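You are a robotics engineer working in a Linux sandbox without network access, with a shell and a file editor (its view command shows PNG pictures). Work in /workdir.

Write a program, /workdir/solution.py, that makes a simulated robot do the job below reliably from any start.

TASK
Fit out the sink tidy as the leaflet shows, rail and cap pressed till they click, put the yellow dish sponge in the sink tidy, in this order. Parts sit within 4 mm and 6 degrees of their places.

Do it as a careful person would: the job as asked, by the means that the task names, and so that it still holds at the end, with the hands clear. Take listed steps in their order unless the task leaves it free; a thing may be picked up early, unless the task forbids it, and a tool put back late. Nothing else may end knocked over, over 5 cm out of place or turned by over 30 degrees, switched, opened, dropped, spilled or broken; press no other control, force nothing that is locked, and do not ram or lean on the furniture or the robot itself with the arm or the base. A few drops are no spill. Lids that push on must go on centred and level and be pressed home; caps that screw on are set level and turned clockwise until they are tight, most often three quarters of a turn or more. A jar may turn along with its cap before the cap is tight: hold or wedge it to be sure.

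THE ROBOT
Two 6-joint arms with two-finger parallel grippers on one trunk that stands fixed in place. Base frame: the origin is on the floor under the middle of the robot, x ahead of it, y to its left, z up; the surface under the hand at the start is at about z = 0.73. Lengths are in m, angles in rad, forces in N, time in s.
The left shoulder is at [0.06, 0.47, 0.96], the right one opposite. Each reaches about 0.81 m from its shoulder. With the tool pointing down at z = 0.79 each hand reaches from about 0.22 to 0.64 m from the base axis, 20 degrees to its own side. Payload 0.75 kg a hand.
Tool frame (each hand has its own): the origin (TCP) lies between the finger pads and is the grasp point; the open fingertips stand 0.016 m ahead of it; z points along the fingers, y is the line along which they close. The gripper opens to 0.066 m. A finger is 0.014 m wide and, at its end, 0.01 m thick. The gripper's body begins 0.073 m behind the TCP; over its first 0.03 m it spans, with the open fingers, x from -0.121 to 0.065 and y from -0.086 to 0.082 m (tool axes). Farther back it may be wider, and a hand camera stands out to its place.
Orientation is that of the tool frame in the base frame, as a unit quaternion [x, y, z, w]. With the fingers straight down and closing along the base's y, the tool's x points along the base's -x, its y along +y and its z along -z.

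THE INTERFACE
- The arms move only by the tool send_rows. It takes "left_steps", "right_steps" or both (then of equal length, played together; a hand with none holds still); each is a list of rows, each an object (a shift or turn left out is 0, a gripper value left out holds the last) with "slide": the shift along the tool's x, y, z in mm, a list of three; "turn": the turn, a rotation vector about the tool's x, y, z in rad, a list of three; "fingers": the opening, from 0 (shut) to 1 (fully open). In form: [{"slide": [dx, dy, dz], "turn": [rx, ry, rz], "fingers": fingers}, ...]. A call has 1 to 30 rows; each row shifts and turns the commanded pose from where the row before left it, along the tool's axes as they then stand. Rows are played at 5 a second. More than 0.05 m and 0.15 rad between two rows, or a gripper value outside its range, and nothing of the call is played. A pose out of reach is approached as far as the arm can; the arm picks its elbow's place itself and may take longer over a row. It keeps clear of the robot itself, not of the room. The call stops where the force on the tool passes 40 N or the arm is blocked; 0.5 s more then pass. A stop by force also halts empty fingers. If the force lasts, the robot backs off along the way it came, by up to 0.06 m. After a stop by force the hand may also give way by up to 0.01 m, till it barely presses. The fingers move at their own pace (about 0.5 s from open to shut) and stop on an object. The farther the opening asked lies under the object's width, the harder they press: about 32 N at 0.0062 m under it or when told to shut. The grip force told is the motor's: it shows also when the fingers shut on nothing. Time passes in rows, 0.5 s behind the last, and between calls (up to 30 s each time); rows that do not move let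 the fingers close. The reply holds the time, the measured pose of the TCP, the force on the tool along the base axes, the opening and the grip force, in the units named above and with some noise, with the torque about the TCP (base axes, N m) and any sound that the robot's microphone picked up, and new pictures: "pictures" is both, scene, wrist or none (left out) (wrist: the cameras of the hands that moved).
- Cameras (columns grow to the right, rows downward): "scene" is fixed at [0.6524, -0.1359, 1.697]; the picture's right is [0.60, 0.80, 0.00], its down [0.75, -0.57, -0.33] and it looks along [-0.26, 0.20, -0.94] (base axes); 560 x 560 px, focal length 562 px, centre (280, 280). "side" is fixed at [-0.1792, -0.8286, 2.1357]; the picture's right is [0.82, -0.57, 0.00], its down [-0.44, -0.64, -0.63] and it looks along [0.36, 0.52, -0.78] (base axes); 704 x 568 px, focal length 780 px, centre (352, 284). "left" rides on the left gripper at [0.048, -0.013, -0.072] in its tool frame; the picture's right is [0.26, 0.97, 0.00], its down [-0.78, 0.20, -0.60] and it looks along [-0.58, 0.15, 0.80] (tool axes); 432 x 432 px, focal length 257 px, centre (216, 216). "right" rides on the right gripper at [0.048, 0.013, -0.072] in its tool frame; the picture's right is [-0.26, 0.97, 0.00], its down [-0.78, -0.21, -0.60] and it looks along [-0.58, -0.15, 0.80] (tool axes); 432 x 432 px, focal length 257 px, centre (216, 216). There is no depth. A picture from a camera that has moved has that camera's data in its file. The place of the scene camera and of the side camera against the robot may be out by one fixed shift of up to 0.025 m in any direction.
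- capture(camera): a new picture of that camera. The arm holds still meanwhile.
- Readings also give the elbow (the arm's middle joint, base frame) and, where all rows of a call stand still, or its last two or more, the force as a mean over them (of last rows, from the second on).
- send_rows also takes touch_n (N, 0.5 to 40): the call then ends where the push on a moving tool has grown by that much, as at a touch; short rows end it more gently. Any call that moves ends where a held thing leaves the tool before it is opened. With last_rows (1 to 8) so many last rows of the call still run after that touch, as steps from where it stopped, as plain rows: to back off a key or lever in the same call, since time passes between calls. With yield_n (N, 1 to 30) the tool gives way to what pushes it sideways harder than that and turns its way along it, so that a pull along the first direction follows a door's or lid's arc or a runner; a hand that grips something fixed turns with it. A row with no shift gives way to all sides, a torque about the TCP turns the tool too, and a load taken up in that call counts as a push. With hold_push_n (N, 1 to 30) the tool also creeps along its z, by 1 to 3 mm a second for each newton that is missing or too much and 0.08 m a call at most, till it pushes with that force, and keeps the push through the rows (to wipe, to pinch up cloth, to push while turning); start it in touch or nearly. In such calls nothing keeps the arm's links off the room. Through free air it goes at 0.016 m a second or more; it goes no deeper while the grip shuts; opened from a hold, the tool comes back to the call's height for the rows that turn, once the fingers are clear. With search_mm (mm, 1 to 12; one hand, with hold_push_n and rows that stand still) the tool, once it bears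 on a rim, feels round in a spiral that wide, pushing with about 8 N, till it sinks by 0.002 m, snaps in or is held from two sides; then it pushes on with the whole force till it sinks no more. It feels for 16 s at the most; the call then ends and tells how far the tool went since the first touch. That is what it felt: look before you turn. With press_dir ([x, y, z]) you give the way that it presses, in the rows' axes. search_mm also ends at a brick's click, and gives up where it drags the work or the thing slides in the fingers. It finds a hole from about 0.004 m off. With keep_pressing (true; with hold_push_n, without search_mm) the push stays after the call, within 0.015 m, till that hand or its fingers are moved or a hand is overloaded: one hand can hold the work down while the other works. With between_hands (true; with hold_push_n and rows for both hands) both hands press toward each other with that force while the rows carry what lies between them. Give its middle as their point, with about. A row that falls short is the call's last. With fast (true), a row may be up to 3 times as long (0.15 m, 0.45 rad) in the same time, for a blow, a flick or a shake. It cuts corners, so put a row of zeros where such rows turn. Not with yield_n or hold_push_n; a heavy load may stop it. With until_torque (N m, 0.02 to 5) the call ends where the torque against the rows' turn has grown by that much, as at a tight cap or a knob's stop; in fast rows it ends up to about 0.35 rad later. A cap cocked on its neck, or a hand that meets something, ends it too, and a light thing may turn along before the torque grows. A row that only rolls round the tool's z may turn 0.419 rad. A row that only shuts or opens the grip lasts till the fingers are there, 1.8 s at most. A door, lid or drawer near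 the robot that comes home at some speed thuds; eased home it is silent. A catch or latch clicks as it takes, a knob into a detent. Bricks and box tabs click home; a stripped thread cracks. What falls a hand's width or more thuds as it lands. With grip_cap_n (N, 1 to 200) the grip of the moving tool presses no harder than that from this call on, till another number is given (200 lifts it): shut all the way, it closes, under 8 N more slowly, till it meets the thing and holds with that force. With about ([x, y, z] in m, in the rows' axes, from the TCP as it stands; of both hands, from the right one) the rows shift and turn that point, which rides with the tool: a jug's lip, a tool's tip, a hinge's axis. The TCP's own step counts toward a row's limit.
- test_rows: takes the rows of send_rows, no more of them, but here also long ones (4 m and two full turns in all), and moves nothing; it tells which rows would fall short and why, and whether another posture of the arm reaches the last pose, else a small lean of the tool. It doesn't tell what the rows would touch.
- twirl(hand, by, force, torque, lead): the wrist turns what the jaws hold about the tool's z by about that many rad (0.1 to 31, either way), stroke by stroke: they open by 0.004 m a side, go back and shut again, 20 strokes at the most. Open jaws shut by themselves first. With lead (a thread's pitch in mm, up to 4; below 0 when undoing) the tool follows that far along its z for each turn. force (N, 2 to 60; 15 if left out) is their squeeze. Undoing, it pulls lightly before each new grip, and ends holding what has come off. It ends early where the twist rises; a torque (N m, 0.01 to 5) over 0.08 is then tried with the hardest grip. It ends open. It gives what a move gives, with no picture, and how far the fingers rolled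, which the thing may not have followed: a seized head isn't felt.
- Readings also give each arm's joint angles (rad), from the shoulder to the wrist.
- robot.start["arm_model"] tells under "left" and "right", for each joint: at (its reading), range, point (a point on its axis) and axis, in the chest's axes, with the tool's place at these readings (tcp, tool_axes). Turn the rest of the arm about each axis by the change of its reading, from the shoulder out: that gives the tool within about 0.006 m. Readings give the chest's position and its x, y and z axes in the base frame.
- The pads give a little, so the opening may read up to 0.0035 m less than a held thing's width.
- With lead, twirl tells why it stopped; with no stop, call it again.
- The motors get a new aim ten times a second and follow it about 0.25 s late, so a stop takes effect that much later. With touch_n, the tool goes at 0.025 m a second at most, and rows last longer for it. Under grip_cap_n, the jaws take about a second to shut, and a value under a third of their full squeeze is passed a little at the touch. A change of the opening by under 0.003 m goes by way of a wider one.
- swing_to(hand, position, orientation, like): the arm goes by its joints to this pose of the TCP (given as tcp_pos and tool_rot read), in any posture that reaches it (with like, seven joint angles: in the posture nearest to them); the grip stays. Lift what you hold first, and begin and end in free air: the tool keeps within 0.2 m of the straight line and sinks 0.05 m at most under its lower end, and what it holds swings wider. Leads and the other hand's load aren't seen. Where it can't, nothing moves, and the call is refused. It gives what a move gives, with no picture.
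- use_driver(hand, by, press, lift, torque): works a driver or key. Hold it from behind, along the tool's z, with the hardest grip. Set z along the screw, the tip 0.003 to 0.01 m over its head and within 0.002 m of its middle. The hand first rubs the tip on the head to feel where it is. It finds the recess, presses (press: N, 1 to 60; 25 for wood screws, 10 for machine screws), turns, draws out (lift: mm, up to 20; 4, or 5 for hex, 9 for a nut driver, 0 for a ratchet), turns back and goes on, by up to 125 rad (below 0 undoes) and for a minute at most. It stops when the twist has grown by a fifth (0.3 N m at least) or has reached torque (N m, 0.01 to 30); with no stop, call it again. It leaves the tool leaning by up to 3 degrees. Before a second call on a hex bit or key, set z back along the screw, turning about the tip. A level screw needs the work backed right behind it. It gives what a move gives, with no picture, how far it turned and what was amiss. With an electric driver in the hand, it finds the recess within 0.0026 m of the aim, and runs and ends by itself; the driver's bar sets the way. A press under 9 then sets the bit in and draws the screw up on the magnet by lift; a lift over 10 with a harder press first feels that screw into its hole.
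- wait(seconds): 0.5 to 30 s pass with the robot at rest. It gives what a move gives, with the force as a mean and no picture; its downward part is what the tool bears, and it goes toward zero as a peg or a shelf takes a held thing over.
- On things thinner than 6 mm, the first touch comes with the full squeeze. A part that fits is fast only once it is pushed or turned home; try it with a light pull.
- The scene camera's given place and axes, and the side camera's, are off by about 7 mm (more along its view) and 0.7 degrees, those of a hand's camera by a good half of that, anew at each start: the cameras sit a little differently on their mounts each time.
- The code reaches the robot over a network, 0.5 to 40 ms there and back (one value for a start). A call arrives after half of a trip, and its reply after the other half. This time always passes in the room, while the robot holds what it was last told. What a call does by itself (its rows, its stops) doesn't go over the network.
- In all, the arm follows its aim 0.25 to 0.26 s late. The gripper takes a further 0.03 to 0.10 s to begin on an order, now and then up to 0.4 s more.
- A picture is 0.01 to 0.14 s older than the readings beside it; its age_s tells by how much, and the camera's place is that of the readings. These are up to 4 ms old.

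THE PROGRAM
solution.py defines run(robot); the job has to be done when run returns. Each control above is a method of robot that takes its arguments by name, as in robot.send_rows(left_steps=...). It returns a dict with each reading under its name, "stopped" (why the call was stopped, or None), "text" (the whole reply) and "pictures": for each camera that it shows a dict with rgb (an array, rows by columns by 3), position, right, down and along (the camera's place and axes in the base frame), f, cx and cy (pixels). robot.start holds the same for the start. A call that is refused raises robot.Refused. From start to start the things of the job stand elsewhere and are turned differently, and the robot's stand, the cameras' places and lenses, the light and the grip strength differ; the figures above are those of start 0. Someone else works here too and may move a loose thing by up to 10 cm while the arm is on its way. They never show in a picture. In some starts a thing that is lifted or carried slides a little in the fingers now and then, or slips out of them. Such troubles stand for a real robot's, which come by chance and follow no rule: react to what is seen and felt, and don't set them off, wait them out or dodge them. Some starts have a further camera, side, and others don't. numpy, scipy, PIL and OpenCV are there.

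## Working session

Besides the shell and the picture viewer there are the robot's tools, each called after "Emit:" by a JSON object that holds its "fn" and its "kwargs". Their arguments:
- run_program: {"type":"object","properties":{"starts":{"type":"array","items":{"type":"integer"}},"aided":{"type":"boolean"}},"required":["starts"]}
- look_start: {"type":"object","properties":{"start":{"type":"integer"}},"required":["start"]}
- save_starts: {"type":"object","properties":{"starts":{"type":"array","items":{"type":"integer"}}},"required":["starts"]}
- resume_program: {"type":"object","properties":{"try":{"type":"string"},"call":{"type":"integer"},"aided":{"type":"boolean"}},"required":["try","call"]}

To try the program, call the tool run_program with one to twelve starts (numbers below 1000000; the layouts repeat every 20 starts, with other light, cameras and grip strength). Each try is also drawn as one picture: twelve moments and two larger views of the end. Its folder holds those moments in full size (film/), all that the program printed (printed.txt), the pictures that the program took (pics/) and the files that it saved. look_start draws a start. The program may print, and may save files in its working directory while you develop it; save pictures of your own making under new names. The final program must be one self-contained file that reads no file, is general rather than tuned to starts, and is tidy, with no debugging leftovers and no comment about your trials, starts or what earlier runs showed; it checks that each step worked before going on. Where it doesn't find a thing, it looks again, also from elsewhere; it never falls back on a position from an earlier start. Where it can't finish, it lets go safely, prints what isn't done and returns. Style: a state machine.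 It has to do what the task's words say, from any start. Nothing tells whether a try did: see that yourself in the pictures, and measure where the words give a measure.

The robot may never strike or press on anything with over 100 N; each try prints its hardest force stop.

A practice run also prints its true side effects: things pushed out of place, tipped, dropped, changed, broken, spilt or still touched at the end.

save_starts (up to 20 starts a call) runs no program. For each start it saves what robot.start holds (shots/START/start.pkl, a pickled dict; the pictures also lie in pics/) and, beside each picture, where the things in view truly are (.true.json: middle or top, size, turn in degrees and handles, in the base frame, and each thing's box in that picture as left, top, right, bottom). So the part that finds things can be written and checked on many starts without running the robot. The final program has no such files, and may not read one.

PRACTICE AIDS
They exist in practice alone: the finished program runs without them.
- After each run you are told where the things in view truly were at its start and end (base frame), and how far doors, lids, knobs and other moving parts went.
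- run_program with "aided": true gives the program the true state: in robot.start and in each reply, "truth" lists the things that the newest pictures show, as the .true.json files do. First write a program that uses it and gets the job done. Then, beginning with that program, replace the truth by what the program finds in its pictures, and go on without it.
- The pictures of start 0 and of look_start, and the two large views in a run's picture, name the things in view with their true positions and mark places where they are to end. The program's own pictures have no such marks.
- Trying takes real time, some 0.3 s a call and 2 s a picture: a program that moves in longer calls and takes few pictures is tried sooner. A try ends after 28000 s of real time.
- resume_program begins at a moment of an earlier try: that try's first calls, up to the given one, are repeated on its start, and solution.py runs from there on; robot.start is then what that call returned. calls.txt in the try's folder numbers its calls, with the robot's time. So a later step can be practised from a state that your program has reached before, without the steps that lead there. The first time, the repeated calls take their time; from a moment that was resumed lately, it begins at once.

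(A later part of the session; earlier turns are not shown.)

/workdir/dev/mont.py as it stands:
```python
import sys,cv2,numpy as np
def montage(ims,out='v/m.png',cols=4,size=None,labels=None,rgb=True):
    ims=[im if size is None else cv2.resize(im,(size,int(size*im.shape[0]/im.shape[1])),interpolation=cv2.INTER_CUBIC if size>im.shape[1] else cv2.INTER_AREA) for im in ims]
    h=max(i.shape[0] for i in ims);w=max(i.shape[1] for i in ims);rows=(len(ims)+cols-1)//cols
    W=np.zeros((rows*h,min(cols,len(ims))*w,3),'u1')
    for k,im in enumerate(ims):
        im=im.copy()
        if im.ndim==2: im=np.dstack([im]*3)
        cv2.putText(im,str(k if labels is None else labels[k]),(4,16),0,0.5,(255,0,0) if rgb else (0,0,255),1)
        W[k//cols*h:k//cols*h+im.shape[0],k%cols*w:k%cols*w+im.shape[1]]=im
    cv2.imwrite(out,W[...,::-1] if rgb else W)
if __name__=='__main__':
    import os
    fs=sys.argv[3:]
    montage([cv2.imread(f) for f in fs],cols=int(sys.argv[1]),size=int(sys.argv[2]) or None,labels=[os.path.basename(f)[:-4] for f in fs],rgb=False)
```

```bash
cd /workdir && cat src/f_belief.py src/h_arm.py
```

```text
# ---------------------------------------------------------------- what is believed about the world

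def spread(shift_mm, turn_deg):
    return np.r_[np.broadcast_to(shift_mm, 3) * MM, np.broadcast_to(turn_deg, 3) * DEG]


def lever(p):
    """How a nudge of a frame moves a frame fixed to it at the offset p."""
    A = np.eye(6)
    A[:3, 3:] = np.cross(p, np.eye(3))
    return A


def both(R):
    return np.kron(np.eye(2), R)


class Belief:
    """One Kalman filter over the arms' flaws, the cameras' mounts and the poses of all things.

    Every frame hangs on a parent: the table (None), a hand, or another thing.
    """

    def __init__(self, start):
        self.parent, self.local, self.slot, self.P = {}, {}, {}, np.zeros((0, 0))
        self.joints, self.width, self.offsets, self.mount = {}, {}, {}, {}
        self.things, self.whites, self.heard = [], {}, ""
        self.take(start)
        for hand in HANDS:
            self.offsets[hand] = np.zeros(6)
            self.reserve(hand + " joints", np.full(6, 0.035))
            self.hang(hand + " base", None, on_table(0.4, 0), spread(3, 0.3))
            self.hang(hand, None, np.eye(4), spread(2, 0.3))
            self.mount[hand] = inv(read_pose(start, hand)) @ View(hand, start["pictures"][hand]).given
            self.hang(hand + " camera", hand, self.mount[hand], spread(2.5, 0.3))
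            usual = backward(hand, tool_pose((0.42, SHOULDER[hand][1] / 3, 0.82)))
            J = self.tool(hand, usual)[1][:3]
            self.refine(lambda: [(J, np.zeros(3), np.full(3, 0.007 ** -2))], 1)
        self.hang("stand", None, np.eye(4), spread(1, 0.1))
        self.hang("scene camera", None, View("scene", start["pictures"]["scene"]).given, spread(16, 0.6))

    def save(self):
        return deepcopy(vars(self))

    def restore(self, state):
        vars(self).update(deepcopy(state))

    def take(self, reply):
        """Notes sounds and the arms' readings; each move leaves the tool a little less certain."""
        self.listen(reply)
        for hand in HANDS:
            q = backward(hand, read_pose(reply, hand))
            if hand in self.slot:
                self.loosen(hand, spread(0.35, 0.09) * np.sqrt(min(1, abs(q - self.joints[hand]).max() / 0.1)))
            self.joints[hand], self.width[hand] = q, reply[hand + "_width"]

    def listen(self, reply):
        self.heard += str(reply.get("heard") or "")
        return reply

    def view(self, name, picture):
        view = View(name, picture)
        self.whites.setdefault(name, []).append(view.white)
        view.white = np.median(self.whites[name], axis=0)
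        view.T = self.pose(name + " camera")
        return view

    def reserve(self, name, sigma):
        if name not in self.slot:
            self.slot[name] = slice(len(self.P), len(self.P) + 6)
            self.P = np.pad(self.P, (0, 6))
        self.P[self.slot[name]] = self.P[:, self.slot[name]] = 0
        self.loosen(name, sigma)

    def loosen(self, name, sigma):
        """Makes a frame's pose less certain; a held thing turns about the grip."""
        A = lever(self.local[name][:3, 3] * (name in SHAPES and self.parent[name] in HANDS)) if name in self.local else np.eye(6)
        self.P[self.slot[name], self.slot[name]] += A * np.square(sigma) @ A.T

    def hang(self, name, parent, local, sigma):
        self.parent[name], self.local[name] = parent, local.copy()
        self.reserve(name, sigma)
        if name in SHAPES and name not in self.things:
            self.things.append(name)

    def forget(self, name):
        if name in self.things:
            self.things.remove(name)

    def rides_on(self, name, others):
        """Whether a thing is one of the others, or is borne by one of them."""
        return name is not None and (name in others or self.rides_on(self.parent[name], others))

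    def trackable(self):
        return [name for name in self.things if name not in ("stand", "bowl", "leaflet")]

    def footing(self, hand):
        """How the arm as a whole stands off its given place."""
        return self.local[hand + " base"] @ shift(-0.4, 0, -TABLE_Z)

    def tool(self, hand, q):
        """The true tool pose at read joint angles, and its Jacobian."""
        base, frame = self.local[hand + " base"], self.footing(hand)
        _, _, T, arm = links(hand, q + self.offsets[hand])
        T, J = frame @ T, np.zeros((6, len(self.P)))
        J[:, self.slot[hand + " joints"]] = both(frame[:3, :3]) @ arm
        J[:, self.slot[hand + " base"]] = lever(T[:3, 3] - base[:3, 3])
        J[:, self.slot[hand]] = both(T[:3, :3])
        return T @ self.local[hand], J

    def joints_for(self, hand, T):
        """The readings at which the tool truly has this pose."""
        return backward(hand, inv(self.footing(hand)) @ T @ inv(self.local[hand])) - self.offsets[hand]

    def locate(self, name):
        """A frame's pose in the base frame, and how it changes with the filter's state."""
        if name is None:
            return np.eye(4), np.zeros((6, len(self.P)))
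        if name in HANDS:
            return self.tool(name, self.joints[name])
        frame, J = self.locate(self.parent[name])
        T = frame @ self.local[name]
        J = lever(T[:3, 3] - frame[:3, 3]) @ J
        J[:, self.slot[name]] += both(frame[:3, :3])
        return T, J

    def pose(self, name):
        return self.locate(name)[0]

    def doubt(self, name, other=None, point=(0, 0, 0)):
        """The largest standard deviation of a point of one frame against another frame."""
        (T, J), (frame, K) = self.locate(name), self.locate(other)
        p = apply(T, point)
        D = (lever(p - T[:3, 3]) @ J - lever(p - frame[:3, 3]) @ K)[:3]
        return np.sqrt(np.linalg.eigvalsh(D @ self.P @ D.T)[-1])

    def robot_parts(self, hand, q=None, width=None):
        """The parts of an arm as key: (shape, pose), as it stands or at other readings."""
        q, half = (self.joints[hand], self.width[hand] / 2) if q is None else (q, width / 2)
        upper, fore, T, _ = links(hand, q + self.offsets[hand])
        T = self.footing(hand) @ T @ self.local[hand]
        parts = {"finger+": T @ shift(0, half, 0), "finger-": T @ shift(0, -half, 0), "gripper": T, "lens": T,
                 "forearm": fore, "upper arm": upper}
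        return {(hand, part): (SHAPES[part], T) for part, T in parts.items()}

    def scene(self, view):
        """Everything that a camera may see, as name: (shape, pose)."""
        scene = {name: (SHAPES[name], self.pose(name)) for name in self.things}
        for hand in HANDS:
            scene.update({key: part for key, part in self.robot_parts(hand).items()
                          if hand != view.name or "finger" in key[1]})
        return scene

    def refine(self, measure, rounds):
        """An iterated update; measure() lists (Jacobian, residual, weight) at the present estimate, or nothing when done."""
        prior, moved = inv(self.P), np.zeros(len(self.P))
        H = prior
        for _ in range(rounds):
            terms = list(measure())
            if not terms:
                break
            H = prior + sum(J.T @ (weight[:, None] * J) for J, _, weight in terms)
            step = np.linalg.solve(H, sum(J.T @ (weight * residual) for J, residual, weight in terms) - prior @ moved)
            moved += step
            self.local = {name: nudge(T, step[self.slot[name]]) for name, T in self.local.items()}
            self.offsets = {hand: q + step[self.slot[hand + " joints"]] for hand, q in self.offsets.items()}
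        self.P = inv(H)
        self.P = (self.P + self.P.T) / 2

    def pixel_jacobian(self, view, frame, points, normals):
        """How points riding on a frame move along the normals in a picture."""
        (T, J), (camera, K) = self.locate(frame), self.locate(view.name + " camera")
        flat = (view.project(points) - view.centre) / view.f
        g = np.c_[normals, -(flat * normals).sum(1)] * (view.f / view.depth(points))[:, None] @ camera[:3, :3].T
        return np.c_[g, np.cross(points - T[:3, 3], g)] @ J - np.c_[g, np.cross(points - camera[:3, 3], g)] @ K

    def pin(self, view, name, seen):
        """Draws the estimate towards the rough pose at which a search saw a thing in a view."""
        shape = SHAPES[name]
        local = np.repeat(shape.middle + 0.5 * shape.radius * np.array([[1, 0, 0], [-1, 0, 0], [0, 1, 0], [0, -1, 0]]), 2, 0)
        targets, normals = view.project(apply(seen, local)), np.tile(np.eye(2), (4, 1))

        def measure():
            view.T = self.pose(view.name + " camera")
            points = apply(self.pose(name), local)
            offsets = ((targets - view.project(points)) * normals).sum(1)
            return [(self.pixel_jacobian(view, name, points, normals), offsets, np.full(8, 2.5 ** -2))]
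        self.refine(measure, 3)
        view.T = self.pose(view.name + " camera")

    def fit(self, views, names):
        """Fits the named things' outlines; tells for each the points in sight and, by the closest views, the share that match."""
        reach, outlines, calm = {}, {}, []

        def measure():
            if sum(calm) == 2:
                return
            for view in views:
                view.T = self.pose(view.name + " camera")
                scene = self.scene(view)
                for key in names:
                    T, last = scene[key][1], outlines.pop((view, key), None)
                    outline = Outline(view, list(scene.values()), list(scene).index(key))
                    if len(outline.pixel) < 6:
                        continue
                    J = self.pixel_jacobian(view, key if key in SHAPES else key[0], apply(T, outline.local), outline.normal)
                    if last is None:
                        r = min(2 + 3 * np.sqrt(((J @ self.P) * J).sum(1).max()), 24)
                    else:
                        moved = norm(view.project(apply(T, last.local)) - last.pixel, axis=1).max()
                        r = np.clip(2 + 3 * moved, 0.55 * reach[view, key], reach[view, key])
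                    r = reach[view, key] = max(r, FINE_REACH)
                    outlines[view, key] = outline.match(view, r)
                    weight = outline.quality / (1 + (outline.offset / max(0.6, r / 3)) ** 2)
                    weight *= np.where(outline.plain & ~np.isin(outline.inner, (CHROME, RIM)), 1, 0.3)
                    weight *= (outline.inner != SLOT) | (r < 5)
                    yield J, outline.offset, weight / max(0.35, r / 7) ** 2 / (1 + weight.sum() / 25)
            calm.append(all(reach[key] == FINE_REACH for key in outlines))
        self.refine(measure, 10)
        for view in views:
            view.T = self.pose(view.name + " camera")
            view.outlines = {key: outline for (seen_in, key), outline in outlines.items() if seen_in is view}
        agreed = {key: [view.outlines[key].agreed() for view in views if key in view.outlines] for key in names}
        return {key: (sum(map(len, marks)), sum(len(m) * m.sum() for m in marks) / sum(len(m) ** 2 for m in marks))
                for key, marks in agreed.items() if sum(map(len, marks))}


FINE_REACH = 2.5


# ---------------------------------------------------------------- driving an arm

PLAY = np.array([0.004, 0.013, 0.009, 0.003, 0.003, 0.003])
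STIFFNESS = np.array([43, 265, 227, 10.4, 37, 10.4])
FULL_WIDTH = 0.066
RUN_UP = 0.011


def between(hand, a, b, step):
    """Joint angles from a (left out) to b, close enough together to make one row each."""
    shares = np.linspace(0, 1, 2 + int(abs(b - a).max() / 0.03))
    poses = [forward(hand, a + s * (b - a)) for s in shares]
    gaps = [gap(A, B) for A, B in zip(poses, poses[1:])]
    cost = np.cumsum([0] + [max(norm(d[:3]) / step, norm(d[3:]) / 0.14, 1e-9) for d in gaps])
    return [a + s * (b - a) for s in np.interp(np.linspace(0, cost[-1], 1 + int(np.ceil(cost[-1])))[1:], cost, shares)]


class Arm:
    """Drives one arm by joint angles, making up for its sag and the play in its joints."""

    def __init__(self, robot, belief, hand):
        self.robot, self.belief, self.hand = robot, belief, hand
        self.sag = np.array([0, -0.023, -0.01, 0, 0, 0])
        self.command = self.q + self.sag
        self.reply = robot.start

    @property
    def q(self):
        return self.belief.joints[self.hand]

    @property
    def pose(self):
        return self.belief.pose(self.hand)

    @property
    def width(self):
        return self.belief.width[self.hand]

    def swing(self, q):
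        T = forward(self.hand, q + self.sag)
        self.reply = self.robot.swing_to(hand=self.hand, position=list(T[:3, 3]),
                                         orientation=list(Rotation.from_matrix(T[:3, :3]).as_quat()))
        self.belief.take(self.reply)
        self.command = q + self.sag

    def send(self, rows, **options):
        """Plays the rows; tells whether all of them were played."""
        for k in range(0, len(rows), 30):
            self.reply = self.robot.send_rows(**{self.hand + "_steps": rows[k:k + 30]}, **options)
            self.belief.take(self.reply)
            if self.reply["stopped"]:
                self.command = self.q + self.sag
                return False
        return True

    def play(self, commands, step=0.04, rest=1, **options):
        rows = []
        for command in commands:
            for q in between(self.hand, self.command, command, step):
                change = inv(forward(self.hand, self.command)) @ forward(self.hand, q)
                rows.append({"slide": list(change[:3, 3] / MM), "turn": list(rotvec(change))})
                self.command = q
        return self.send(rows + [{"slide": [0, 0, 0]}] * rest, **options)

    def follow(self, path, step=0.04, learn=True, **options):
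        """Goes through the joint angles of the path, taking up the play before each change of way."""
        commands, last, way = [], self.q, np.full(6, 9.0)
        for q in path:
            before, way = way, np.clip((q - last) / 0.0015, -1, 1)
            if abs(way - before).max() > 1:
                commands.append(last + self.sag + way * PLAY)
            commands.append(q + self.sag + way * PLAY)
            last = q
        done = self.play(commands, step, **options)
        if done and learn:
            moved = abs(way) == 1
            self.sag[moved] = (self.command - way * PLAY - self.q)[moved]
        return done

    def line(self, *poses, **options):
        """Goes along straight lines through the given true poses of the tool."""
        path, start = [], self.pose
        for end in poses:
            change = gap(start, end)
            count = 1 + int(norm(change[:3]) / 0.015)
            path += [self.belief.joints_for(self.hand, nudge(start, change * (k + 1) / count)) for k in range(count)]
            start = end
        return self.follow(path, **options)

    def glide(self, start, end, step=0.0015, **options):
        """Moves on slowly by the way between two poses, which leaves every joint's lag as it is."""
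        change = gap(start, end)
        path = [self.belief.joints_for(self.hand, nudge(start, change * share)) for share in np.linspace(0, 1, 4)]
        return self.play([self.command + q - path[0] for q in path[1:]], step, **options)

    def arrive(self, goal, way, point=(0, 0, 0), tolerance=1.0 * MM, tries=5):
        """Runs up to a pose along a way, each joint from one side, until a point of the tool is well in line."""
        q, back = (self.belief.joints_for(self.hand, shift(-distance * way) @ goal) for distance in (0, RUN_UP))
        side = np.where(q < back, -1, 1)
        for count in range(1, tries + 1):
            lag = self.sag + side * PLAY
            if not (self.play([back + lag - side * (2 * PLAY + 0.005)], 0.015, rest=0)
                    and self.play([back + lag], 0.004, rest=0) and self.play([q + lag], 0.0015)):
                return False
            error = apply(self.pose, point) - apply(goal, point)
            note("  arrive", error / MM, gap(goal, self.pose)[3:] / DEG)  # dev
            if norm(error) > 0.028 / count:
                return False
            self.sag += 0.7 * (q - self.q)
            if norm(error - 0.7 * way * (way @ error)) < tolerance:
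                break
        return True

    def push(self, rest, force, point):
        """Aims so far past a resting command that the soft joints press straight down at a point of the tool."""
        J = lever(self.pose[:3, :3] @ point) @ links(self.hand, self.q + self.belief.offsets[self.hand])[3]
        return self.play([rest - force * J[2] / STIFFNESS], 0.004, rest=2)

    def grip(self, width, **options):
        return self.send([{"fingers": float(np.clip(width / FULL_WIDTH, 0, 1))}], **options)
```

```bash
cd /workdir && cat src/g_find.py
```

```text
# ---------------------------------------------------------------- searching a picture for a thing

WORK_AREA = ((0.14, 0.82), (-0.62, 0.62))
TELLTALE = {"tidy": BLUE, "grid": BLACK, "rail": BLACK, "block": WOOD, "bottle": ORANGE, "cap": BLACK, "brush": WOOD,
            "sponge": YELLOW, "bowl": RIM, "leaflet": INK}
HUES = {ORANGE: (0, 0.71), WOOD: (0.62, 0.96), YELLOW: (0.94, 2)}
ROUND = ("bottle", "cap", "brush", "bowl")
UPRIGHT = np.eye(4)
TOPPLED = {"grid": [rx(17 * DEG), rx(-17 * DEG), ry(11 * DEG), ry(-11 * DEG)], "rail": [rx(88 * DEG), rx(107 * DEG), rx(70 * DEG)],
           "bottle": [ry(90 * DEG)], "cap": [ry(90 * DEG), ry(135 * DEG)], "brush": [ry(95 * DEG)],
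           "sponge": [rx(25 * DEG), rx(-25 * DEG), ry(18 * DEG), ry(-18 * DEG)]}
ENOUGH = 12


def resting(name, R):
    """The pose of a thing that is turned by R and set down with its middle over the origin."""
    points = SHAPES[name].points @ R.T
    return pose(R, np.r_[-(points.min(0) + points.max(0))[:2] / 2, -points[:, 2].min()])


def rests_of(name):
    """The ways in which a thing may lie after a fall."""
    return [UPRIGHT] * (name != "rail") + [resting(name, R) for R in TOPPLED.get(name, ())]


class Stencil:
    """Points within and just around a thing's telltale colour, as it rests in a given way."""

    def __init__(self, name, rest):
        shape, cell = SHAPES[name], 1.5 * MM
        points = apply(rest, shape.points)
        self.margin = {"tidy": 7, "block": 5, "sponge": 5, "bowl": 4, "leaflet": 7}.get(name, 3) * MM
        low, high = points.min(0) - 3 * self.margin, points.max(0) + 3 * self.margin
        x, y = np.mgrid[low[0]:high[0]:cell, low[1]:high[1]:cell]
        rays = np.c_[x.ravel(), y.ravel(), np.full(x.size, -5.0)]
        depth, solid = shape.cast(apply(inv(rest), 5 * UP), rays @ rest[:3, :3])
        mask = (np.isfinite(depth) & (shape.material[solid] == TELLTALE[name])).reshape(x.shape)
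        z = np.where(np.isfinite(depth), 5 - 5 * depth, 0).reshape(x.shape)
        inward = distance_transform_edt(mask) * cell
        outward, nearest = distance_transform_edt(~mask, return_indices=True)
        edge = min(self.margin, 0.7 * inward.max())
        within = evenly(np.argwhere((inward >= edge) & (inward <= 2 * edge + cell)))
        beside = evenly(np.argwhere(abs(outward * cell - 1.4 * self.margin) < cell / 2))
        within, beside = tuple(within.T), tuple(beside.T)
        closest = tuple(nearest[:, beside[0], beside[1]])
        self.within = np.c_[x[within], y[within], z[within]]
        self.top = np.c_[x[beside], y[beside], z[beside] if name == "leaflet" else maximum_filter(z * mask, 9)[closest]]
        self.normal = np.c_[x[beside] - x[closest], y[beside] - y[closest]]
        coloured = points[shape.edges[shape.material[shape.owner] == TELLTALE[name]].ravel()]
        self.foot = self.top[:, 2] if name == "leaflet" else np.full(len(self.top), coloured[:, 2].min())


def evenly(items, count=48):
    return items[np.random.default_rng(0).permutation(len(items))[np.arange(count) % len(items)]]


def cue(view, scene, name):
    """How much each pixel speaks for the named thing, leaving out what other things explain."""
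    material, colour = TELLTALE[name], view.rgb / view.white.astype("f4")
    if material == RIM:
        grey = cv2.GaussianBlur(colour[..., 1], (0, 0), 0.8)
        fits = ramp(np.hypot(*np.gradient(grey)), 0.01, 0.06)
    elif material == BLUE:
        fits = ramp(coldness(colour), 0.03, 0.06)
    else:
        fits = looks_like(colour)[..., material]
    if material in HUES:
        green = (colour[..., 1] + 0.02) / (colour[..., 0] + 0.02)
        fits *= ramp(np.minimum(green - HUES[material][0], HUES[material][1] - green), -0.04, 0.04)
    fits = np.ascontiguousarray(fits, "f4")
    for key, (shape, T) in scene.items():
        if key != name:
            for k in np.flatnonzero(np.isin(shape.material, (material, FINGER, MASK, INK))):
                points = apply(T, shape.points[np.unique(shape.edges[shape.owner == k])])
                if view.depth(points).min() > 0.005:
                    cv2.fillConvexPoly(fits, cv2.convexHull(view.project(points).round().astype("i4")), 0.3)
    return np.pad(fits, 1, constant_values=0.3)


def at_pixels(fits, pixels):
    pixels = np.clip(pixels.round().astype(int) + 1, 0, np.array(fits.shape[::-1]) - 1)
    return fits[pixels[..., 1], pixels[..., 0]]


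def search(view, fits, name, rest, area, count=3):
    """The best few (score, pose) of a thing resting in a given way within an area of the table."""
    stencil = Stencil(name, rest)

    def lookup(points):
        return at_pixels(fits, view.project(points))
    anchor = stencil.within[0]
    (low, high), step = np.transpose(area), 0.8 * stencil.margin
    (x0, y0), (x1, y1) = low - norm(anchor[:2]), high + norm(anchor[:2])
    spots = np.mgrid[x0:x1:step, y0:y1:step].reshape(2, -1).T
    spots = np.c_[spots, np.full(len(spots), TABLE_Z + anchor[2])]
    upright = tilt_of(rest) < 0.1
    turns = np.arange(0, np.pi if upright else 2 * np.pi, stencil.margin / SHAPES[name].radius)
    turns = [0.0] if upright and name in ROUND else np.arange(-0.3, 0.3, 0.04) if name == "leaflet" else turns
    spots = spots if name in ("bowl", "leaflet") else spots[lookup(spots) > 0.5]
    found = []
    for yaw in turns:
        R = rz(yaw)
        origins = spots - R @ anchor
        origins = origins[np.all((origins[:, :2] > low) & (origins[:, :2] < high), axis=1)]
        score = np.zeros(len(origins))
        for k in range(0, 48, 8):
            part = slice(k, k + 8)
            beside = origins[:, None] + stencil.top[part] @ R.T
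            facing = (view.T[:2, 3] - origins[:, :2]) @ (stencil.normal[part] @ R[:2, :2].T).T > 0
            beside[..., 2] = np.where(facing, TABLE_Z + stencil.foot[part], beside[..., 2])
            score += (lookup(origins[:, None] + stencil.within[part] @ R.T) - lookup(beside)).sum(1)
            keep = score > 0.2 * (k + 4)
            origins, score = origins[keep], score[keep]
        found += [(score[i] / 48, pose(R, origins[i]) @ rest) for i in np.argsort(-score)[:20]]
    best = []
    for score, T in sorted(found, key=lambda f: -f[0]):
        if len(best) < count and all(norm(T[:3, 3] - other[:3, 3]) > 0.025 for _, other in best):
            best.append((score, T))
    return best


def around(T, reach):
    return [(max(x - reach, low), min(x + reach, high)) for x, (low, high) in zip(T[:2, 3], WORK_AREA)]


def align(belief, view):
    """Turns a hand camera that is unsure of its aim until the things in sight fall on their colours."""
    view.T = belief.pose(view.name + " camera")
    scene, outlines, rows = belief.scene(view), {}, []
    for name in belief.trackable():
        outline = Outline(view, list(scene.values()), list(scene).index(name))
        outline.keep(outline.plain & (outline.inner == TELLTALE[name]))
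        if len(outline.pixel) >= 6 and belief.parent[name] != view.name:
            points = apply(scene[name][1], outline.local).repeat(2, 0)
            rows.append(belief.pixel_jacobian(view, name, points, np.tile(np.eye(2), (len(outline.pixel), 1))))
            outlines[name] = outline
    if not rows:
        return
    J = np.vstack(rows)
    ways, sizes, _ = np.linalg.svd(J @ np.linalg.cholesky(belief.P), full_matrices=False)
    ways, sigma = (ways * sizes).T[:6], sizes[0] / np.sqrt(len(J) / 2)
    if sigma < 2.5:
        return
    cues = {name: cue(view, scene, name) for name in outlines}
    best, random = np.zeros((1, 6)), np.random.default_rng(0)
    for scale in (1.3, 0.8, 0.5, 0.3, 0.18, 0.1):
        trials = np.vstack([best, random.choice(best, 500) + scale * random.normal(size=(500, 6))])
        moves, score, blur = (trials @ ways).reshape(len(trials), -1, 2), 0, max(1.0, 0.3 * scale * sigma)
        for name, outline in outlines.items():
            fits, count = cv2.GaussianBlur(cues[name], (0, 0), blur), len(outline.pixel)
            for side in (-1, 1):
                spots = outline.pixel + moves[:, :count] + side * 1.5 * blur * outline.normal
                score -= side * at_pixels(fits, spots).sum(1) / np.sqrt(count)
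            moves = moves[:, count:]
        best = trials[np.argsort(0.02 * np.square(trials).sum(1) - score)[:8]]
    belief.refine(lambda: [(J, best[0] @ ways, np.full(len(J), 1.3 / len(J)))], 1)
    view.T = belief.pose(view.name + " camera")


def discover(belief, views, name, area=WORK_AREA, rests=(UPRIGHT,), holders=()):
    """Searches views for a thing, loose or in holders given as (thing, pose on it); tells whether it was found."""
    guesses = [(0.9, base, local, None, spread((1, 1, 0.5), (1.5, 0.5, 0.5))) for base, local in holders if base in belief.things]
    fallen = len(rests) > 1
    for view in views:
        view.T = belief.pose(view.name + " camera")
        fits = cue(view, belief.scene(view), name)
        for rest in rests:
            level = rest is UPRIGHT and name != "sponge"
            sigma = spread((60, 60, 0.3), (0.15, 0.15, 15)) if level else spread((60, 60, 3), (4, 4, 15))
            for score, T in search(view, fits, name, rest, area):
                guesses += [(score, None, T @ spin, view, sigma) for spin in spins(2 if name == "tidy" else 1)]
                ray = view.T[:3, 3] - apply(T, SHAPES[name].middle)
                guesses += [(score - 0.06, None, shift(ray * height / ray[2]) @ T, view, spread((60, 60, 8), (10, 10, 15)))
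                            for height in (0.008, 0.024, 0.04) if fallen and len(views) > 1]
    before, best, merit = belief.save(), None, 0
    for score, base, T, view, sigma in sorted(guesses, key=lambda guess: -guess[0])[:40 if fallen else 5]:
        if score < (0.2 if name == "bowl" else 0.4) or score + 2 < merit:
            break
        belief.hang(name, base, T, sigma)
        if view:
            belief.pin(view, name, T)
        count, share = (99, 1) if name in ("bowl", "leaflet") else belief.fit(views, [name]).get(name, (0, 0))
        note("  guess", name, base, view and view.name, score, apply(belief.pose(name), SHAPES[name].middle), tilt_of(belief.pose(name)) / DEG, count, share) if fallen and share > 0.5 else 0  # dev
        if count >= 8 and share > 0.6 and score + 2 * share > merit:
            best, merit = belief.save(), score + 2 * share
        belief.restore(before)
    belief.restore(best or before)
    return best is not None


def overall(support):
    return sum(count * share for count, share in support.values()) / max(1, sum(count for count, _ in support.values()))


def refind(belief, views, name):
    """Tries the old place of a thing, then its close surroundings, then a search; tells whether one of them fits."""
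    before, T = belief.save(), belief.pose(name)
    wider = spread((5, 1, 5), (4, 8, 4)) if belief.parent[name] in HANDS else spread((5, 5, 0), (0, 0, 4))
    best, merit = None, 0.45
    for margin, sigma in ((0, np.zeros(6)), (0.12, wider)):
        belief.loosen(name, sigma)
        count, share = belief.fit(views, [name]).get(name, (0, 0))
        note("  refind", name, margin, count, share)  # dev
        if count >= ENOUGH and share - margin > merit:
            best, merit = belief.save(), share - margin
        belief.restore(before)
    if merit < 0.55 and belief.parent[name] is None and views[0].name == "scene":
        if tilt_of(T) < 0.2 and discover(belief, views, name, around(T, 0.13)):
            note("  moved", name, gap(T, belief.pose(name)) / spread(1, 1))  # dev
            return True
    belief.restore(best or before)
    return best is not None


def doubtful(support):
    return [name for name, (count, share) in support.items() if count >= ENOUGH and share < 0.62]


def track(belief, views):
    """Brings the belief up to date with new pictures; tells for each thing in sight whether it was found."""
    start, names = belief.save(), belief.trackable()
    far, close = ([view for view in views if (view.name in HANDS) == near] for near in (False, True))

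    def attempt(sigma):
        belief.restore(start)
        for view in close:
            belief.loosen(view.name, sigma)
            align(belief, view)
        return belief.save(), belief.fit(views, names)
    aligned, support = attempt(np.zeros(6))
    note("  support", *["%s %d/%d" % (n, c, 100 * s) for n, (c, s) in support.items()])  # dev
    if doubtful(support) and far and close:
        belief.restore(start)
        return {**track(belief, far), **track(belief, close)}
    if doubtful(support) and close:
        looser = attempt(spread(5, 1.2))
        note("  loose hands", overall(support), overall(looser[1]))  # dev
        if overall(looser[1]) > overall(support) + 0.15:
            aligned, support = looser
    found = {name: True for name, (count, _) in support.items() if count >= ENOUGH}
    if doubtful(support):
        belief.restore(aligned)
        belief.fit(views, [name for name in names if name not in doubtful(support)])
        found.update({name: refind(belief, views, name) for name in doubtful(support)})
    return found


def unroll(belief, views):
    """Tries whether the held rail has swung about its bar, by how exactly other cameras see its legs."""
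    before, hand, local = belief.save(), belief.parent["rail"], belief.local["rail"]
    bar, best, merit = shift(0, 0, 0.1146), before, 0
    for roll in np.array([0, 3, -3, 7, -7, 11, -11, 16, -16]) * DEG:
        if roll:
            belief.hang("rail", hand, local @ bar @ pose(rx(roll)) @ inv(bar), spread((1, 0.5, 1), (1.5, 1, 0.5)))
        belief.fit(views, ["rail"])
        outlines = [view.outlines["rail"] for view in views if view.name != hand and "rail" in view.outlines]
        marks = [mark for outline in outlines
                 for mark in (outline.quality * np.exp(-outline.offset ** 2))[outline.local[:, 2] < 0.095]]
        score = sum(marks) / max(len(marks), 30) - 0.1 * bool(roll)
        if score > merit:
            best, merit = belief.save() if roll else before, score
        belief.restore(before)
        if merit > 0.55:
            break
    belief.restore(best)
    note("  unroll", merit, rotvec(inv(local) @ belief.local["rail"]) / DEG)  # dev
```

```bash
cd /workdir && cat dev/p6.py dev/p4.py dev/stress.py dev/tail.py py; ls dev
```

```text
# p6.py name run:look ... : chains of moves from recorded beliefs
exec(open("/workdir/dev/p1.py").read().split("def one")[0])
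def one(a):
    r,k=a.split(':');B,V,d=load_look(r,int(k));t=time.time();step=[s for s in STEPS if s.name==sys.argv[1]][0]
    for h in HANDS: B.joints[h]=PARK[h]
    print(a,chain(B,step,known_ground(B))[0],'%.0fs'%(time.time()-t),flush=True)
if __name__=='__main__': Pool(2).map(one,sys.argv[2:],1)
# p4.py run look name : which grasps work on a thing as believed at a look
exec(open("/workdir/dev/lib.py").read())
B,V,d=load_look(sys.argv[1],int(sys.argv[2]));name=sys.argv[3]
step=[s for s in STEPS if s.name==name][0]
print(B.pose(name)[:3,3],B.pose(name)[:3,2])
t=time.time();P=Planner(B,step,known_ground(B))
for g in P.grasps:
    for h in HANDS:
        c,seat=P.ease(h,P.here,g)
        if c<np.inf:
            T=seat@g.T;q=B.joints_for(h,T)
            print(h,'g %.1f'%g.cost,g.T[:3,3]/MM,'pitch %.0f'%(np.arctan2(g.T[0,2],-g.T[2,2])/DEG),'cost %.1f'%c,'z',T[:3,2],'y',T[:3,1],'strain %.1f'%strain(q),'clear %.1f'%(Room(B,h,[name]).clearance(q,g.loose)/MM))
print(P.plan()[1:],time.time()-t)


class Stress(Job):
    WHICH = ('grid', 'rail', 'bottle', 'cap', 'brush', 'sponge')
    def __init__(s, robot):
        super().__init__(robot)
        s.rng = np.random.default_rng(int(abs(sum(robot.start['left_tcp_pos']) + sum(robot.start['right_tcp_pos'])) * 1e5))
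        s.when = {n: ('lift' if s.rng.random() < 0.6 else 'carry') for n in s.WHICH}
        s.abandoned = set()
    def drop(s):
        del s.when[s.step.name]
        note('DROP', s.step.name, apply(s.belief.pose(s.step.name), SHAPES[s.step.name].middle))
        s.arm.send([{'fingers': min(1, (s.grasp.width + 0.004) / FULL_WIDTH)}] * 6)
        s.arm.grip(0)
    def lift(s):
        if s.when.get(s.step.name) == 'lift':
            s.arm.line(raised(s.arm.pose, s.rng.uniform(0.025, 0.055)), step=0.008); s.drop()
            if not s.holding(): return s.recover
        return super().lift()
    def travel(s, hand, q):
        if s.load(hand) and s.when.get(s.step.name) == 'carry':
            path = Room(s.belief, hand).route(q, s.load(hand))
            if path is not None:
                qs = [p for a, b in zip([s.arms[hand].q] + list(path), path) for p in between(hand, a, b, 0.02)]
                s.arms[hand].follow(qs[:1 + int(len(qs) * s.rng.uniform(0.1, 0.8))], step=0.025); s.drop()
                return False
        return super().travel(hand, q)
    def review(s):
        return [t for t in super().review() if t.name not in s.abandoned]
    def seek(s):
        r = super().seek()
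        if r == s.give_up and s.ground is not None and all(t.name in s.belief.things or t.name in s.abandoned for t in STEPS): return s.choose
        return r
    def let_go(s):
        super().let_go()
        lost = [t.name for t in STEPS if t.name not in s.belief.things and t.name not in s.abandoned]
        todo = lost or [t.name for t in s.review()][:1]
        if not todo: return None
        note('ABANDON', *todo); s.abandoned.update(todo + ['cap'] * ('bottle' in todo)); s.stopping = False
        return s.choose
def plain_run(robot): Stress(robot).run()


import pickle, time
np.set_printoptions(precision=1, suppress=True, linewidth=200)
DEV = dict(t=0.0, n=0, look=0, truth={}, log=None, t0=time.time())
def fmt(a):
    if isinstance(a, (float, np.floating)): return '%.2f' % a
    if isinstance(a, np.ndarray): return '[' + ' '.join(('%.3f' if abs(a).max() < .9 and a.size < 6 else '%.1f') % x for x in a.ravel()) + ']'
    return str(a)
def note(*a):
    if DEV['log'] is None: DEV['log'] = open('log.txt', 'w')
    print('%d %.0fs' % (DEV['n'], DEV['t']), *map(fmt, a), file=DEV['log'], flush=True)
def note_before(job, views):
    DEV['before'] = job.belief.save()
TRUE = {'sink tidy': ('tidy', (0, 8, 18)), 'drain grid': ('grid', (0, 0, 30)), 'cloth rail': ('rail', (0, 0, 61)), 'soap bottle': ('bottle', (0, 0, 53.5)),
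        'soap cap': ('cap', (0, 0, 13.3)), 'pot brush': ('brush', (0, 0, 39)), 'rail block': ('block', (0, 0, 20))}
def note_after(job, views):
    B = job.belief; out = []
    for name, t in DEV['truth'].items():
        if name in TRUE and TRUE[name][0] in B.things and 'centre' in t:
            n, c = TRUE[name]
            if job.step is None or n in (job.step.name, job.step.base):
                out += [n, (apply(B.pose(n), MM * np.array(c)) - t['centre']) / MM, '%.0f' % (0 if n in ROUND else wrap(yaw_of(B.pose(n)) - t['yaw'] * DEG, np.pi) / DEG)]
    DEV['truth'] = {}
    note('  look#%d' % DEV['look'], *[v.name for v in views], *out)
    pickle.dump(dict(before=DEV.pop('before', None), after=B.save(), step=job.step and job.step.name, hand=job.hand, seat=job.seat,
                     views=[{k: x for k, x in vars(v).items() if k != 'outlines'} for v in views]), open('look%03d.pkl' % DEV['look'], 'wb'))
    DEV['look'] += 1
robot_keys = {'stopped', 'text', 'time_s', 'chest position', 'chest axes', 'pictures', 'truth', 'stops so far', 'taken'}
class Spy:
    def __init__(s, robot): s.r = robot; s.start = robot.start; s.Refused = robot.Refused; s.calls = []
    def __getattr__(s, k):
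        def call(**kw):
            r = getattr(s.r, k)(**kw); DEV['n'] += 1; DEV['t'] = r.get('time_s', DEV['t'])
            tr = r.get('truth')
            if tr:
                for t in (tr['things'] if isinstance(tr, dict) and 'things' in tr else tr): DEV['truth'][t['name']] = t
            if r.get('stopped'): note('STOPPED', r['stopped'])
            for key in r:
                if key not in robot_keys and not key.startswith(('left', 'right')): note('TEXT', key, str(r[key])[:200])
            s.calls.append((k, kw, {a: b for a, b in r.items() if a != 'pictures'}))
            return r
        return call
plain_run = run
def run(robot):
    spy = Spy(robot)
    try: plain_run(spy)
    except Exception:
        import traceback; note(traceback.format_exc()); raise
    finally:
        pickle.dump(spy.calls, open('calls.pkl', 'wb')); note('END real %.0fs' % (time.time() - DEV['t0']))
#!/bin/bash
export MALLOC_MMAP_THRESHOLD_=1000000000 MALLOC_TRIM_THRESHOLD_=2000000000 OPENBLAS_NUM_THREADS=1 PYTHONPATH=/workdir/dev:$PYTHONPATH
exec python3 "$@"
ba.py
ba1.py
ba2.py
ba3.py
ba4.py
ba5.py
c1.py
c2.py
carry.py
dim.json
ed.py
err.py
err2.py
falls.py
fin.py
fm.py
fric.py
g0.py
g1.py
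g2.py
g3.py
g4.py
g5.py
g6.py
hist.py
kin.py
kin0.py
l1.py
l2.py
l3.py
l4.py
lib.py
lib0.py
models.py
mont.py
ov0.py
p1.py
p2.py
p3.py
p4.py
p5.py
p6.py
q1.py
q2.py
q3.py
q5.py
q6.py
q7.py
q8.py
q9.py
r1.py
slide.py
stiff.py
stress.py
sum.py
t1.py
t2.py
t3.py
t4.py
t5.py
t6.py
tail.py
th.py
x1.py
x1a.py
x1b.py
x2.py
```

```bash
cd /workdir && cat dev/p1.py dev/lib.py; cat dev/sum.py; cat lg
```

```text
# p1.py layouts : plans for the plain layouts;  MOVE=name N=k : with that thing moved at random;  REST=i : toppled
exec(open("/workdir/dev/lib.py").read())
def note(*a): pass
from multiprocessing import Pool
E=os.environ
def setup(s):
    st,rep,pics=parked(s);B=Belief(st);B.take(rep);tr=truth(s)
    discover(B,[B.view('scene',pics['scene'])],'leaflet')
    if 'bowl' not in tr: tr['bowl']=on_table(*(tr['sponge'][:2,3]+[0,.042]))
    for n,T in tr.items():
        if n!='leaflet': B.hang(n,None,T,spread(.5,.3))
    return B,tr
def chain(B,step,ground):
    o='';worst=0
    for j in range(4):
        P=Planner(B,step,ground);mv,h,G=P.plan()
        if h is None: return o+'NONE(%.2f,%.2f)'%tuple(apply(B.pose(step.name),SHAPES[step.name].middle)[:2]),99
        room=Room(B,h,without=[step.name]);c,seat=plan_place(room,mv,G);q=B.joints_for(h,B.pose(step.name)@G.T)
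        c1=room.clearance(q,G.loose)*1e3;c2=room.clearance(B.joints_for(h,B.pose(mv.base)@seat@G.T),G.loose)*1e3
        o+='%s%.0f[%.0f,%.0f]%s'%(h[0],np.arccos(-G.T[2,2])/DEG,c1,c2,'' if mv is step else '>' if tilt_of(mv.seats[0][1])<1 else '~')
        worst=max(worst,5-min(c1,c2))
        if mv is step: return o,worst+j
        B.hang(step.name,mv.base,mv.seats[0][1],spread(1,1))
    return o+'LOOP',99
def one(s):
    B,tr=setup(s);t=time.time();out=[];ground=known_ground(B);rng=np.random.default_rng(s+int(E.get('SEED',0)));name=E.get('MOVE')
    for step in STEPS:
        if not name:
            o,w=chain(B,step,ground)
            if w>0: out.append(step.name[:3]+' '+o)
        elif name==step.name:
            base=B.save();ri=int(E.get('REST',-1));rest=UPRIGHT if ri<0 else resting(name,TOPPLED[name][ri])
            for k in range(int(E.get('N',3))):
                B.restore(base)
                for _ in range(500):
                    if name=='rail':
                        side=rng.choice([0,np.pi]);T=tr['block']@pose(rz(side))@shift(rng.normal()*.01,-(.085 if ri==0 else .06)-rng.random()*.02,0)@pose(rz(rng.normal()*.15))@rest
                    elif ri>=0: T=on_table(*(tr[name][:2,3]+rng.normal(size=2)*.05),rng.random()*6.28)@rest
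                    else: T=shift(rz(rng.random()*6.28)@[rng.uniform(.03,.1),0,0])@tr[name]
                    if min(SHAPES[n].distance(apply(inv(B.pose(n))@T,SHAPES[name].dots)).min() for n in B.things if n!=name and not(ri>0 and n=='block'))>(.002 if ri>=0 else .008): break
                else: out.append('-');continue
                B.hang(name,None,T,spread(1,1));out.append(chain(B,step,ground)[0])
            break
        B.hang(step.name,step.base,step.seats[0][1],spread(.5,.3))
    print(s,'%.0fs'%(time.time()-t),' | '.join(out),flush=True)
if __name__=='__main__': Pool(2).map(one,list(map(int,sys.argv[1:] or range(20))),1)
import sys,pickle,json,glob,os,time
sys.path.insert(0,'/workdir/dev')
for f in sorted(glob.glob('/workdir/src/*.py')): exec(compile(open(f).read(),f,'exec'))
from mont import montage
np.set_printoptions(precision=2,suppress=True,linewidth=200)
def truth(s):
    T={};sp={}
    for f in glob.glob(f'/workdir/shots/{s%20}/pics/*.true.json'):
        for t in json.load(open(f))['things']:
            if 'centre' in t and 'yaw' in t: T[t['name']]=on_table(*t['centre'][:2],t['yaw']*DEG)
            if 'corners' in t:
                c=np.array(t['corners']);d=max([c[1]-c[0],c[2]-c[1]],key=norm);sp[t['centre'][1]]=on_table(*t['centre'][:2],np.arctan2(d[1],d[0]))@shift(0,0,.004)
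    R=dict(tidy=T['sink tidy']@shift(0,-.008,0),grid=T['drain grid'],bottle=T['soap bottle'],cap=T['soap cap'],brush=T['pot brush'],rail=T['cloth rail']@shift(0,0,.008),block=T['cloth rail'],sponge=sp[min(sp)])

    if 'steel bowl' in T: R['bowl']=T['steel bowl']
    if 'leaflet' in T: R['leaflet']=T['leaflet']@pose(rz(np.pi/2))@shift(-.0965,0,0)
    return R
def shot(s): return pickle.load(open(f'/workdir/shots/{s}/start.pkl','rb'))
def wire(im,v,shape,T,z,col=(0,255,0)):
    P=v.project(apply(T,shape.points));d=v.depth(apply(T,shape.points))
    for a,b in shape.edges:
        if min(d[a],d[b])>.02: cv2.line(im,tuple(np.int32((P[a]+.5)*z)),tuple(np.int32((P[b]+.5)*z)),col,1,cv2.LINE_AA)
def draw(v,z=2,gam=.7):
    im=cv2.resize(np.uint8(255*(v.rgb/255.)**gam),None,fx=z,fy=z,interpolation=cv2.INTER_CUBIC)
    for o in getattr(v,'outlines',{}).values():
        for p,q,w in zip(o.pixel,o.target,o.quality):
            P=lambda p:tuple(np.int32(((p+.5)*z-.5)*8))
            if w>0: cv2.line(im,P(p),P(q),(255,255,0),1,cv2.LINE_AA,3)
            cv2.circle(im,P(p),7,(0,255,0) if w>0 else (255,0,0),-1,cv2.LINE_AA,3)
    return im
def parked(s):
    log=pickle.load(open('/workdir/runs/%s_start%d/log.pkl'%('011' if s<10 else '012',s),'rb'))
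    return log[0],log[3],{c:p for r in log[4:] for c,p in r['pictures'].items()}
def crop(v,T,shape,size=420,pad=1.25,gam=.8):
    c=v.project(apply(T,shape.middle));r=max(12,shape.radius*v.f/v.depth(apply(T,shape.middle))*pad);z=size/(2*r)
    M=np.array([[z,0,size/2-z*c[0]],[0,z,size/2-z*c[1]]])
    im=cv2.warpAffine(np.uint8(255*np.clip(v.rgb/v.white*.75,0,1)**gam),M,(size,size),flags=cv2.INTER_CUBIC)
    P=lambda p:tuple(np.int32(np.clip(M@np.r_[p,1],-1e4,1e4)*8))
    for o in getattr(v,'outlines',{}).values():
        for p,q,w,d in zip(o.pixel,o.target,o.quality,o.offset):
            if w>0: cv2.line(im,P(p),P(q),(255,255,0),1,cv2.LINE_AA,3)
            cv2.circle(im,P(p),12,(255,0,0) if w==0 else (0,255,0) if abs(d)<1.2 else (255,255,0),-1,cv2.LINE_AA,3)
    return im
def note(*a): print(*a)
def rundir(r): return sorted(glob.glob('/workdir/runs/%s*'%r))[0]
def load_look(r,k,when='after'):
    d=pickle.load(open(rundir(r)+'/look%03d.pkl'%k,'rb'));B=Belief.__new__(Belief);B.restore(d[when]);V=[]
    for x in d['views']:
        v=View.__new__(View);vars(v).update(x);V.append(v)
        if when=='before': v.T=B.pose(v.name+' camera')
    return B,V,d
def outlines(B,v,names=None,reach=2.5):
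    sc=B.scene(v);v.outlines={}
    for k in names or [n for n in B.things if n not in('stand','leaflet')]:
        o=Outline(v,list(sc.values()),list(sc).index(k))
        if len(o.pixel)>5: v.outlines[k]=o.match(v,reach)
def zoom(v,p,r,size=400,gam=.8,dots=True):
    class S: middle=np.zeros(3);radius=r
    if not dots:
        keep=getattr(v,'outlines',{});v.outlines={};im=crop(v,shift(p),S,size,1,gam);v.outlines=keep;return im
    return crop(v,shift(p),S,size,1,gam)
# sum.py run : one line per start
import sys,glob,re
for d in sorted(glob.glob('/workdir/runs/%s*'%sys.argv[1]),key=lambda d:int(d.split('start')[-1])):
    L=[l.split(None,2) for l in open(d+'/log.txt') if re.match(r'\d+ \d+s',l)];out=[];cur=None;aims=0
    for n,t,x in L:
        w=x.split()
        if w[0]=='STATE':
            if w[1]=='approach' and (w[2],w[3])!=cur: cur=(w[2],w[3]);out.append('| %s/%s'%(w[2][:3],w[3][0]))
            if w[1]=='aim': aims+=1
            if w[1]=='insert':
                if aims>2: out.append('aim%d'%aims)
                aims=0
            if w[1] in('withdraw','retreat','give_up'): out.append('%s@%s'%(w[1].upper(),n))
        elif w[0] in('SLIP','moved'): out.append('%s@%s%s'%(w[0].upper(),n,' '+w[1] if w[0]=='moved' else ''))
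        elif w[0]=='STOPPED' and 'left the tool' not in x: out.append('STOP@%s(%s)'%(n,x[30:70].strip()))
        elif w[0]=='RESULT':
            v=[float(a) for a in x[x.index('[')+1:x.index(']')].split()];out.append('%.1f%s'%((v[0]**2+v[1]**2+v[2]**2)**.5,'' if w[2]=='True' else '?'))
        elif w[0]=='press' and w[1]!='4' and 'snap' in x: out.append('F'+w[1])
        elif w[0]=='detour' and (not out or out[-1]!='det'): out.append('det')
        elif w[0]=='ABANDON': out.append('ABANDON')
        elif w[0]=='Traceback': out.append('CRASH')
        elif w[0]=='END': out.append('END %s %s'%(t,w[2]))
    print(d.split('start')[-1],*out)
#!/bin/bash
# lg run from to [pattern to drop]
f=$(ls -d /workdir/runs/$1* | head -1)/log.txt
awk -v a=$2 -v b=$3 '$1>=a && $1<=b' $f | grep -Ev "${4:-ZZZ}" | cut -d' ' -f1,3- | cut -c1-170
```

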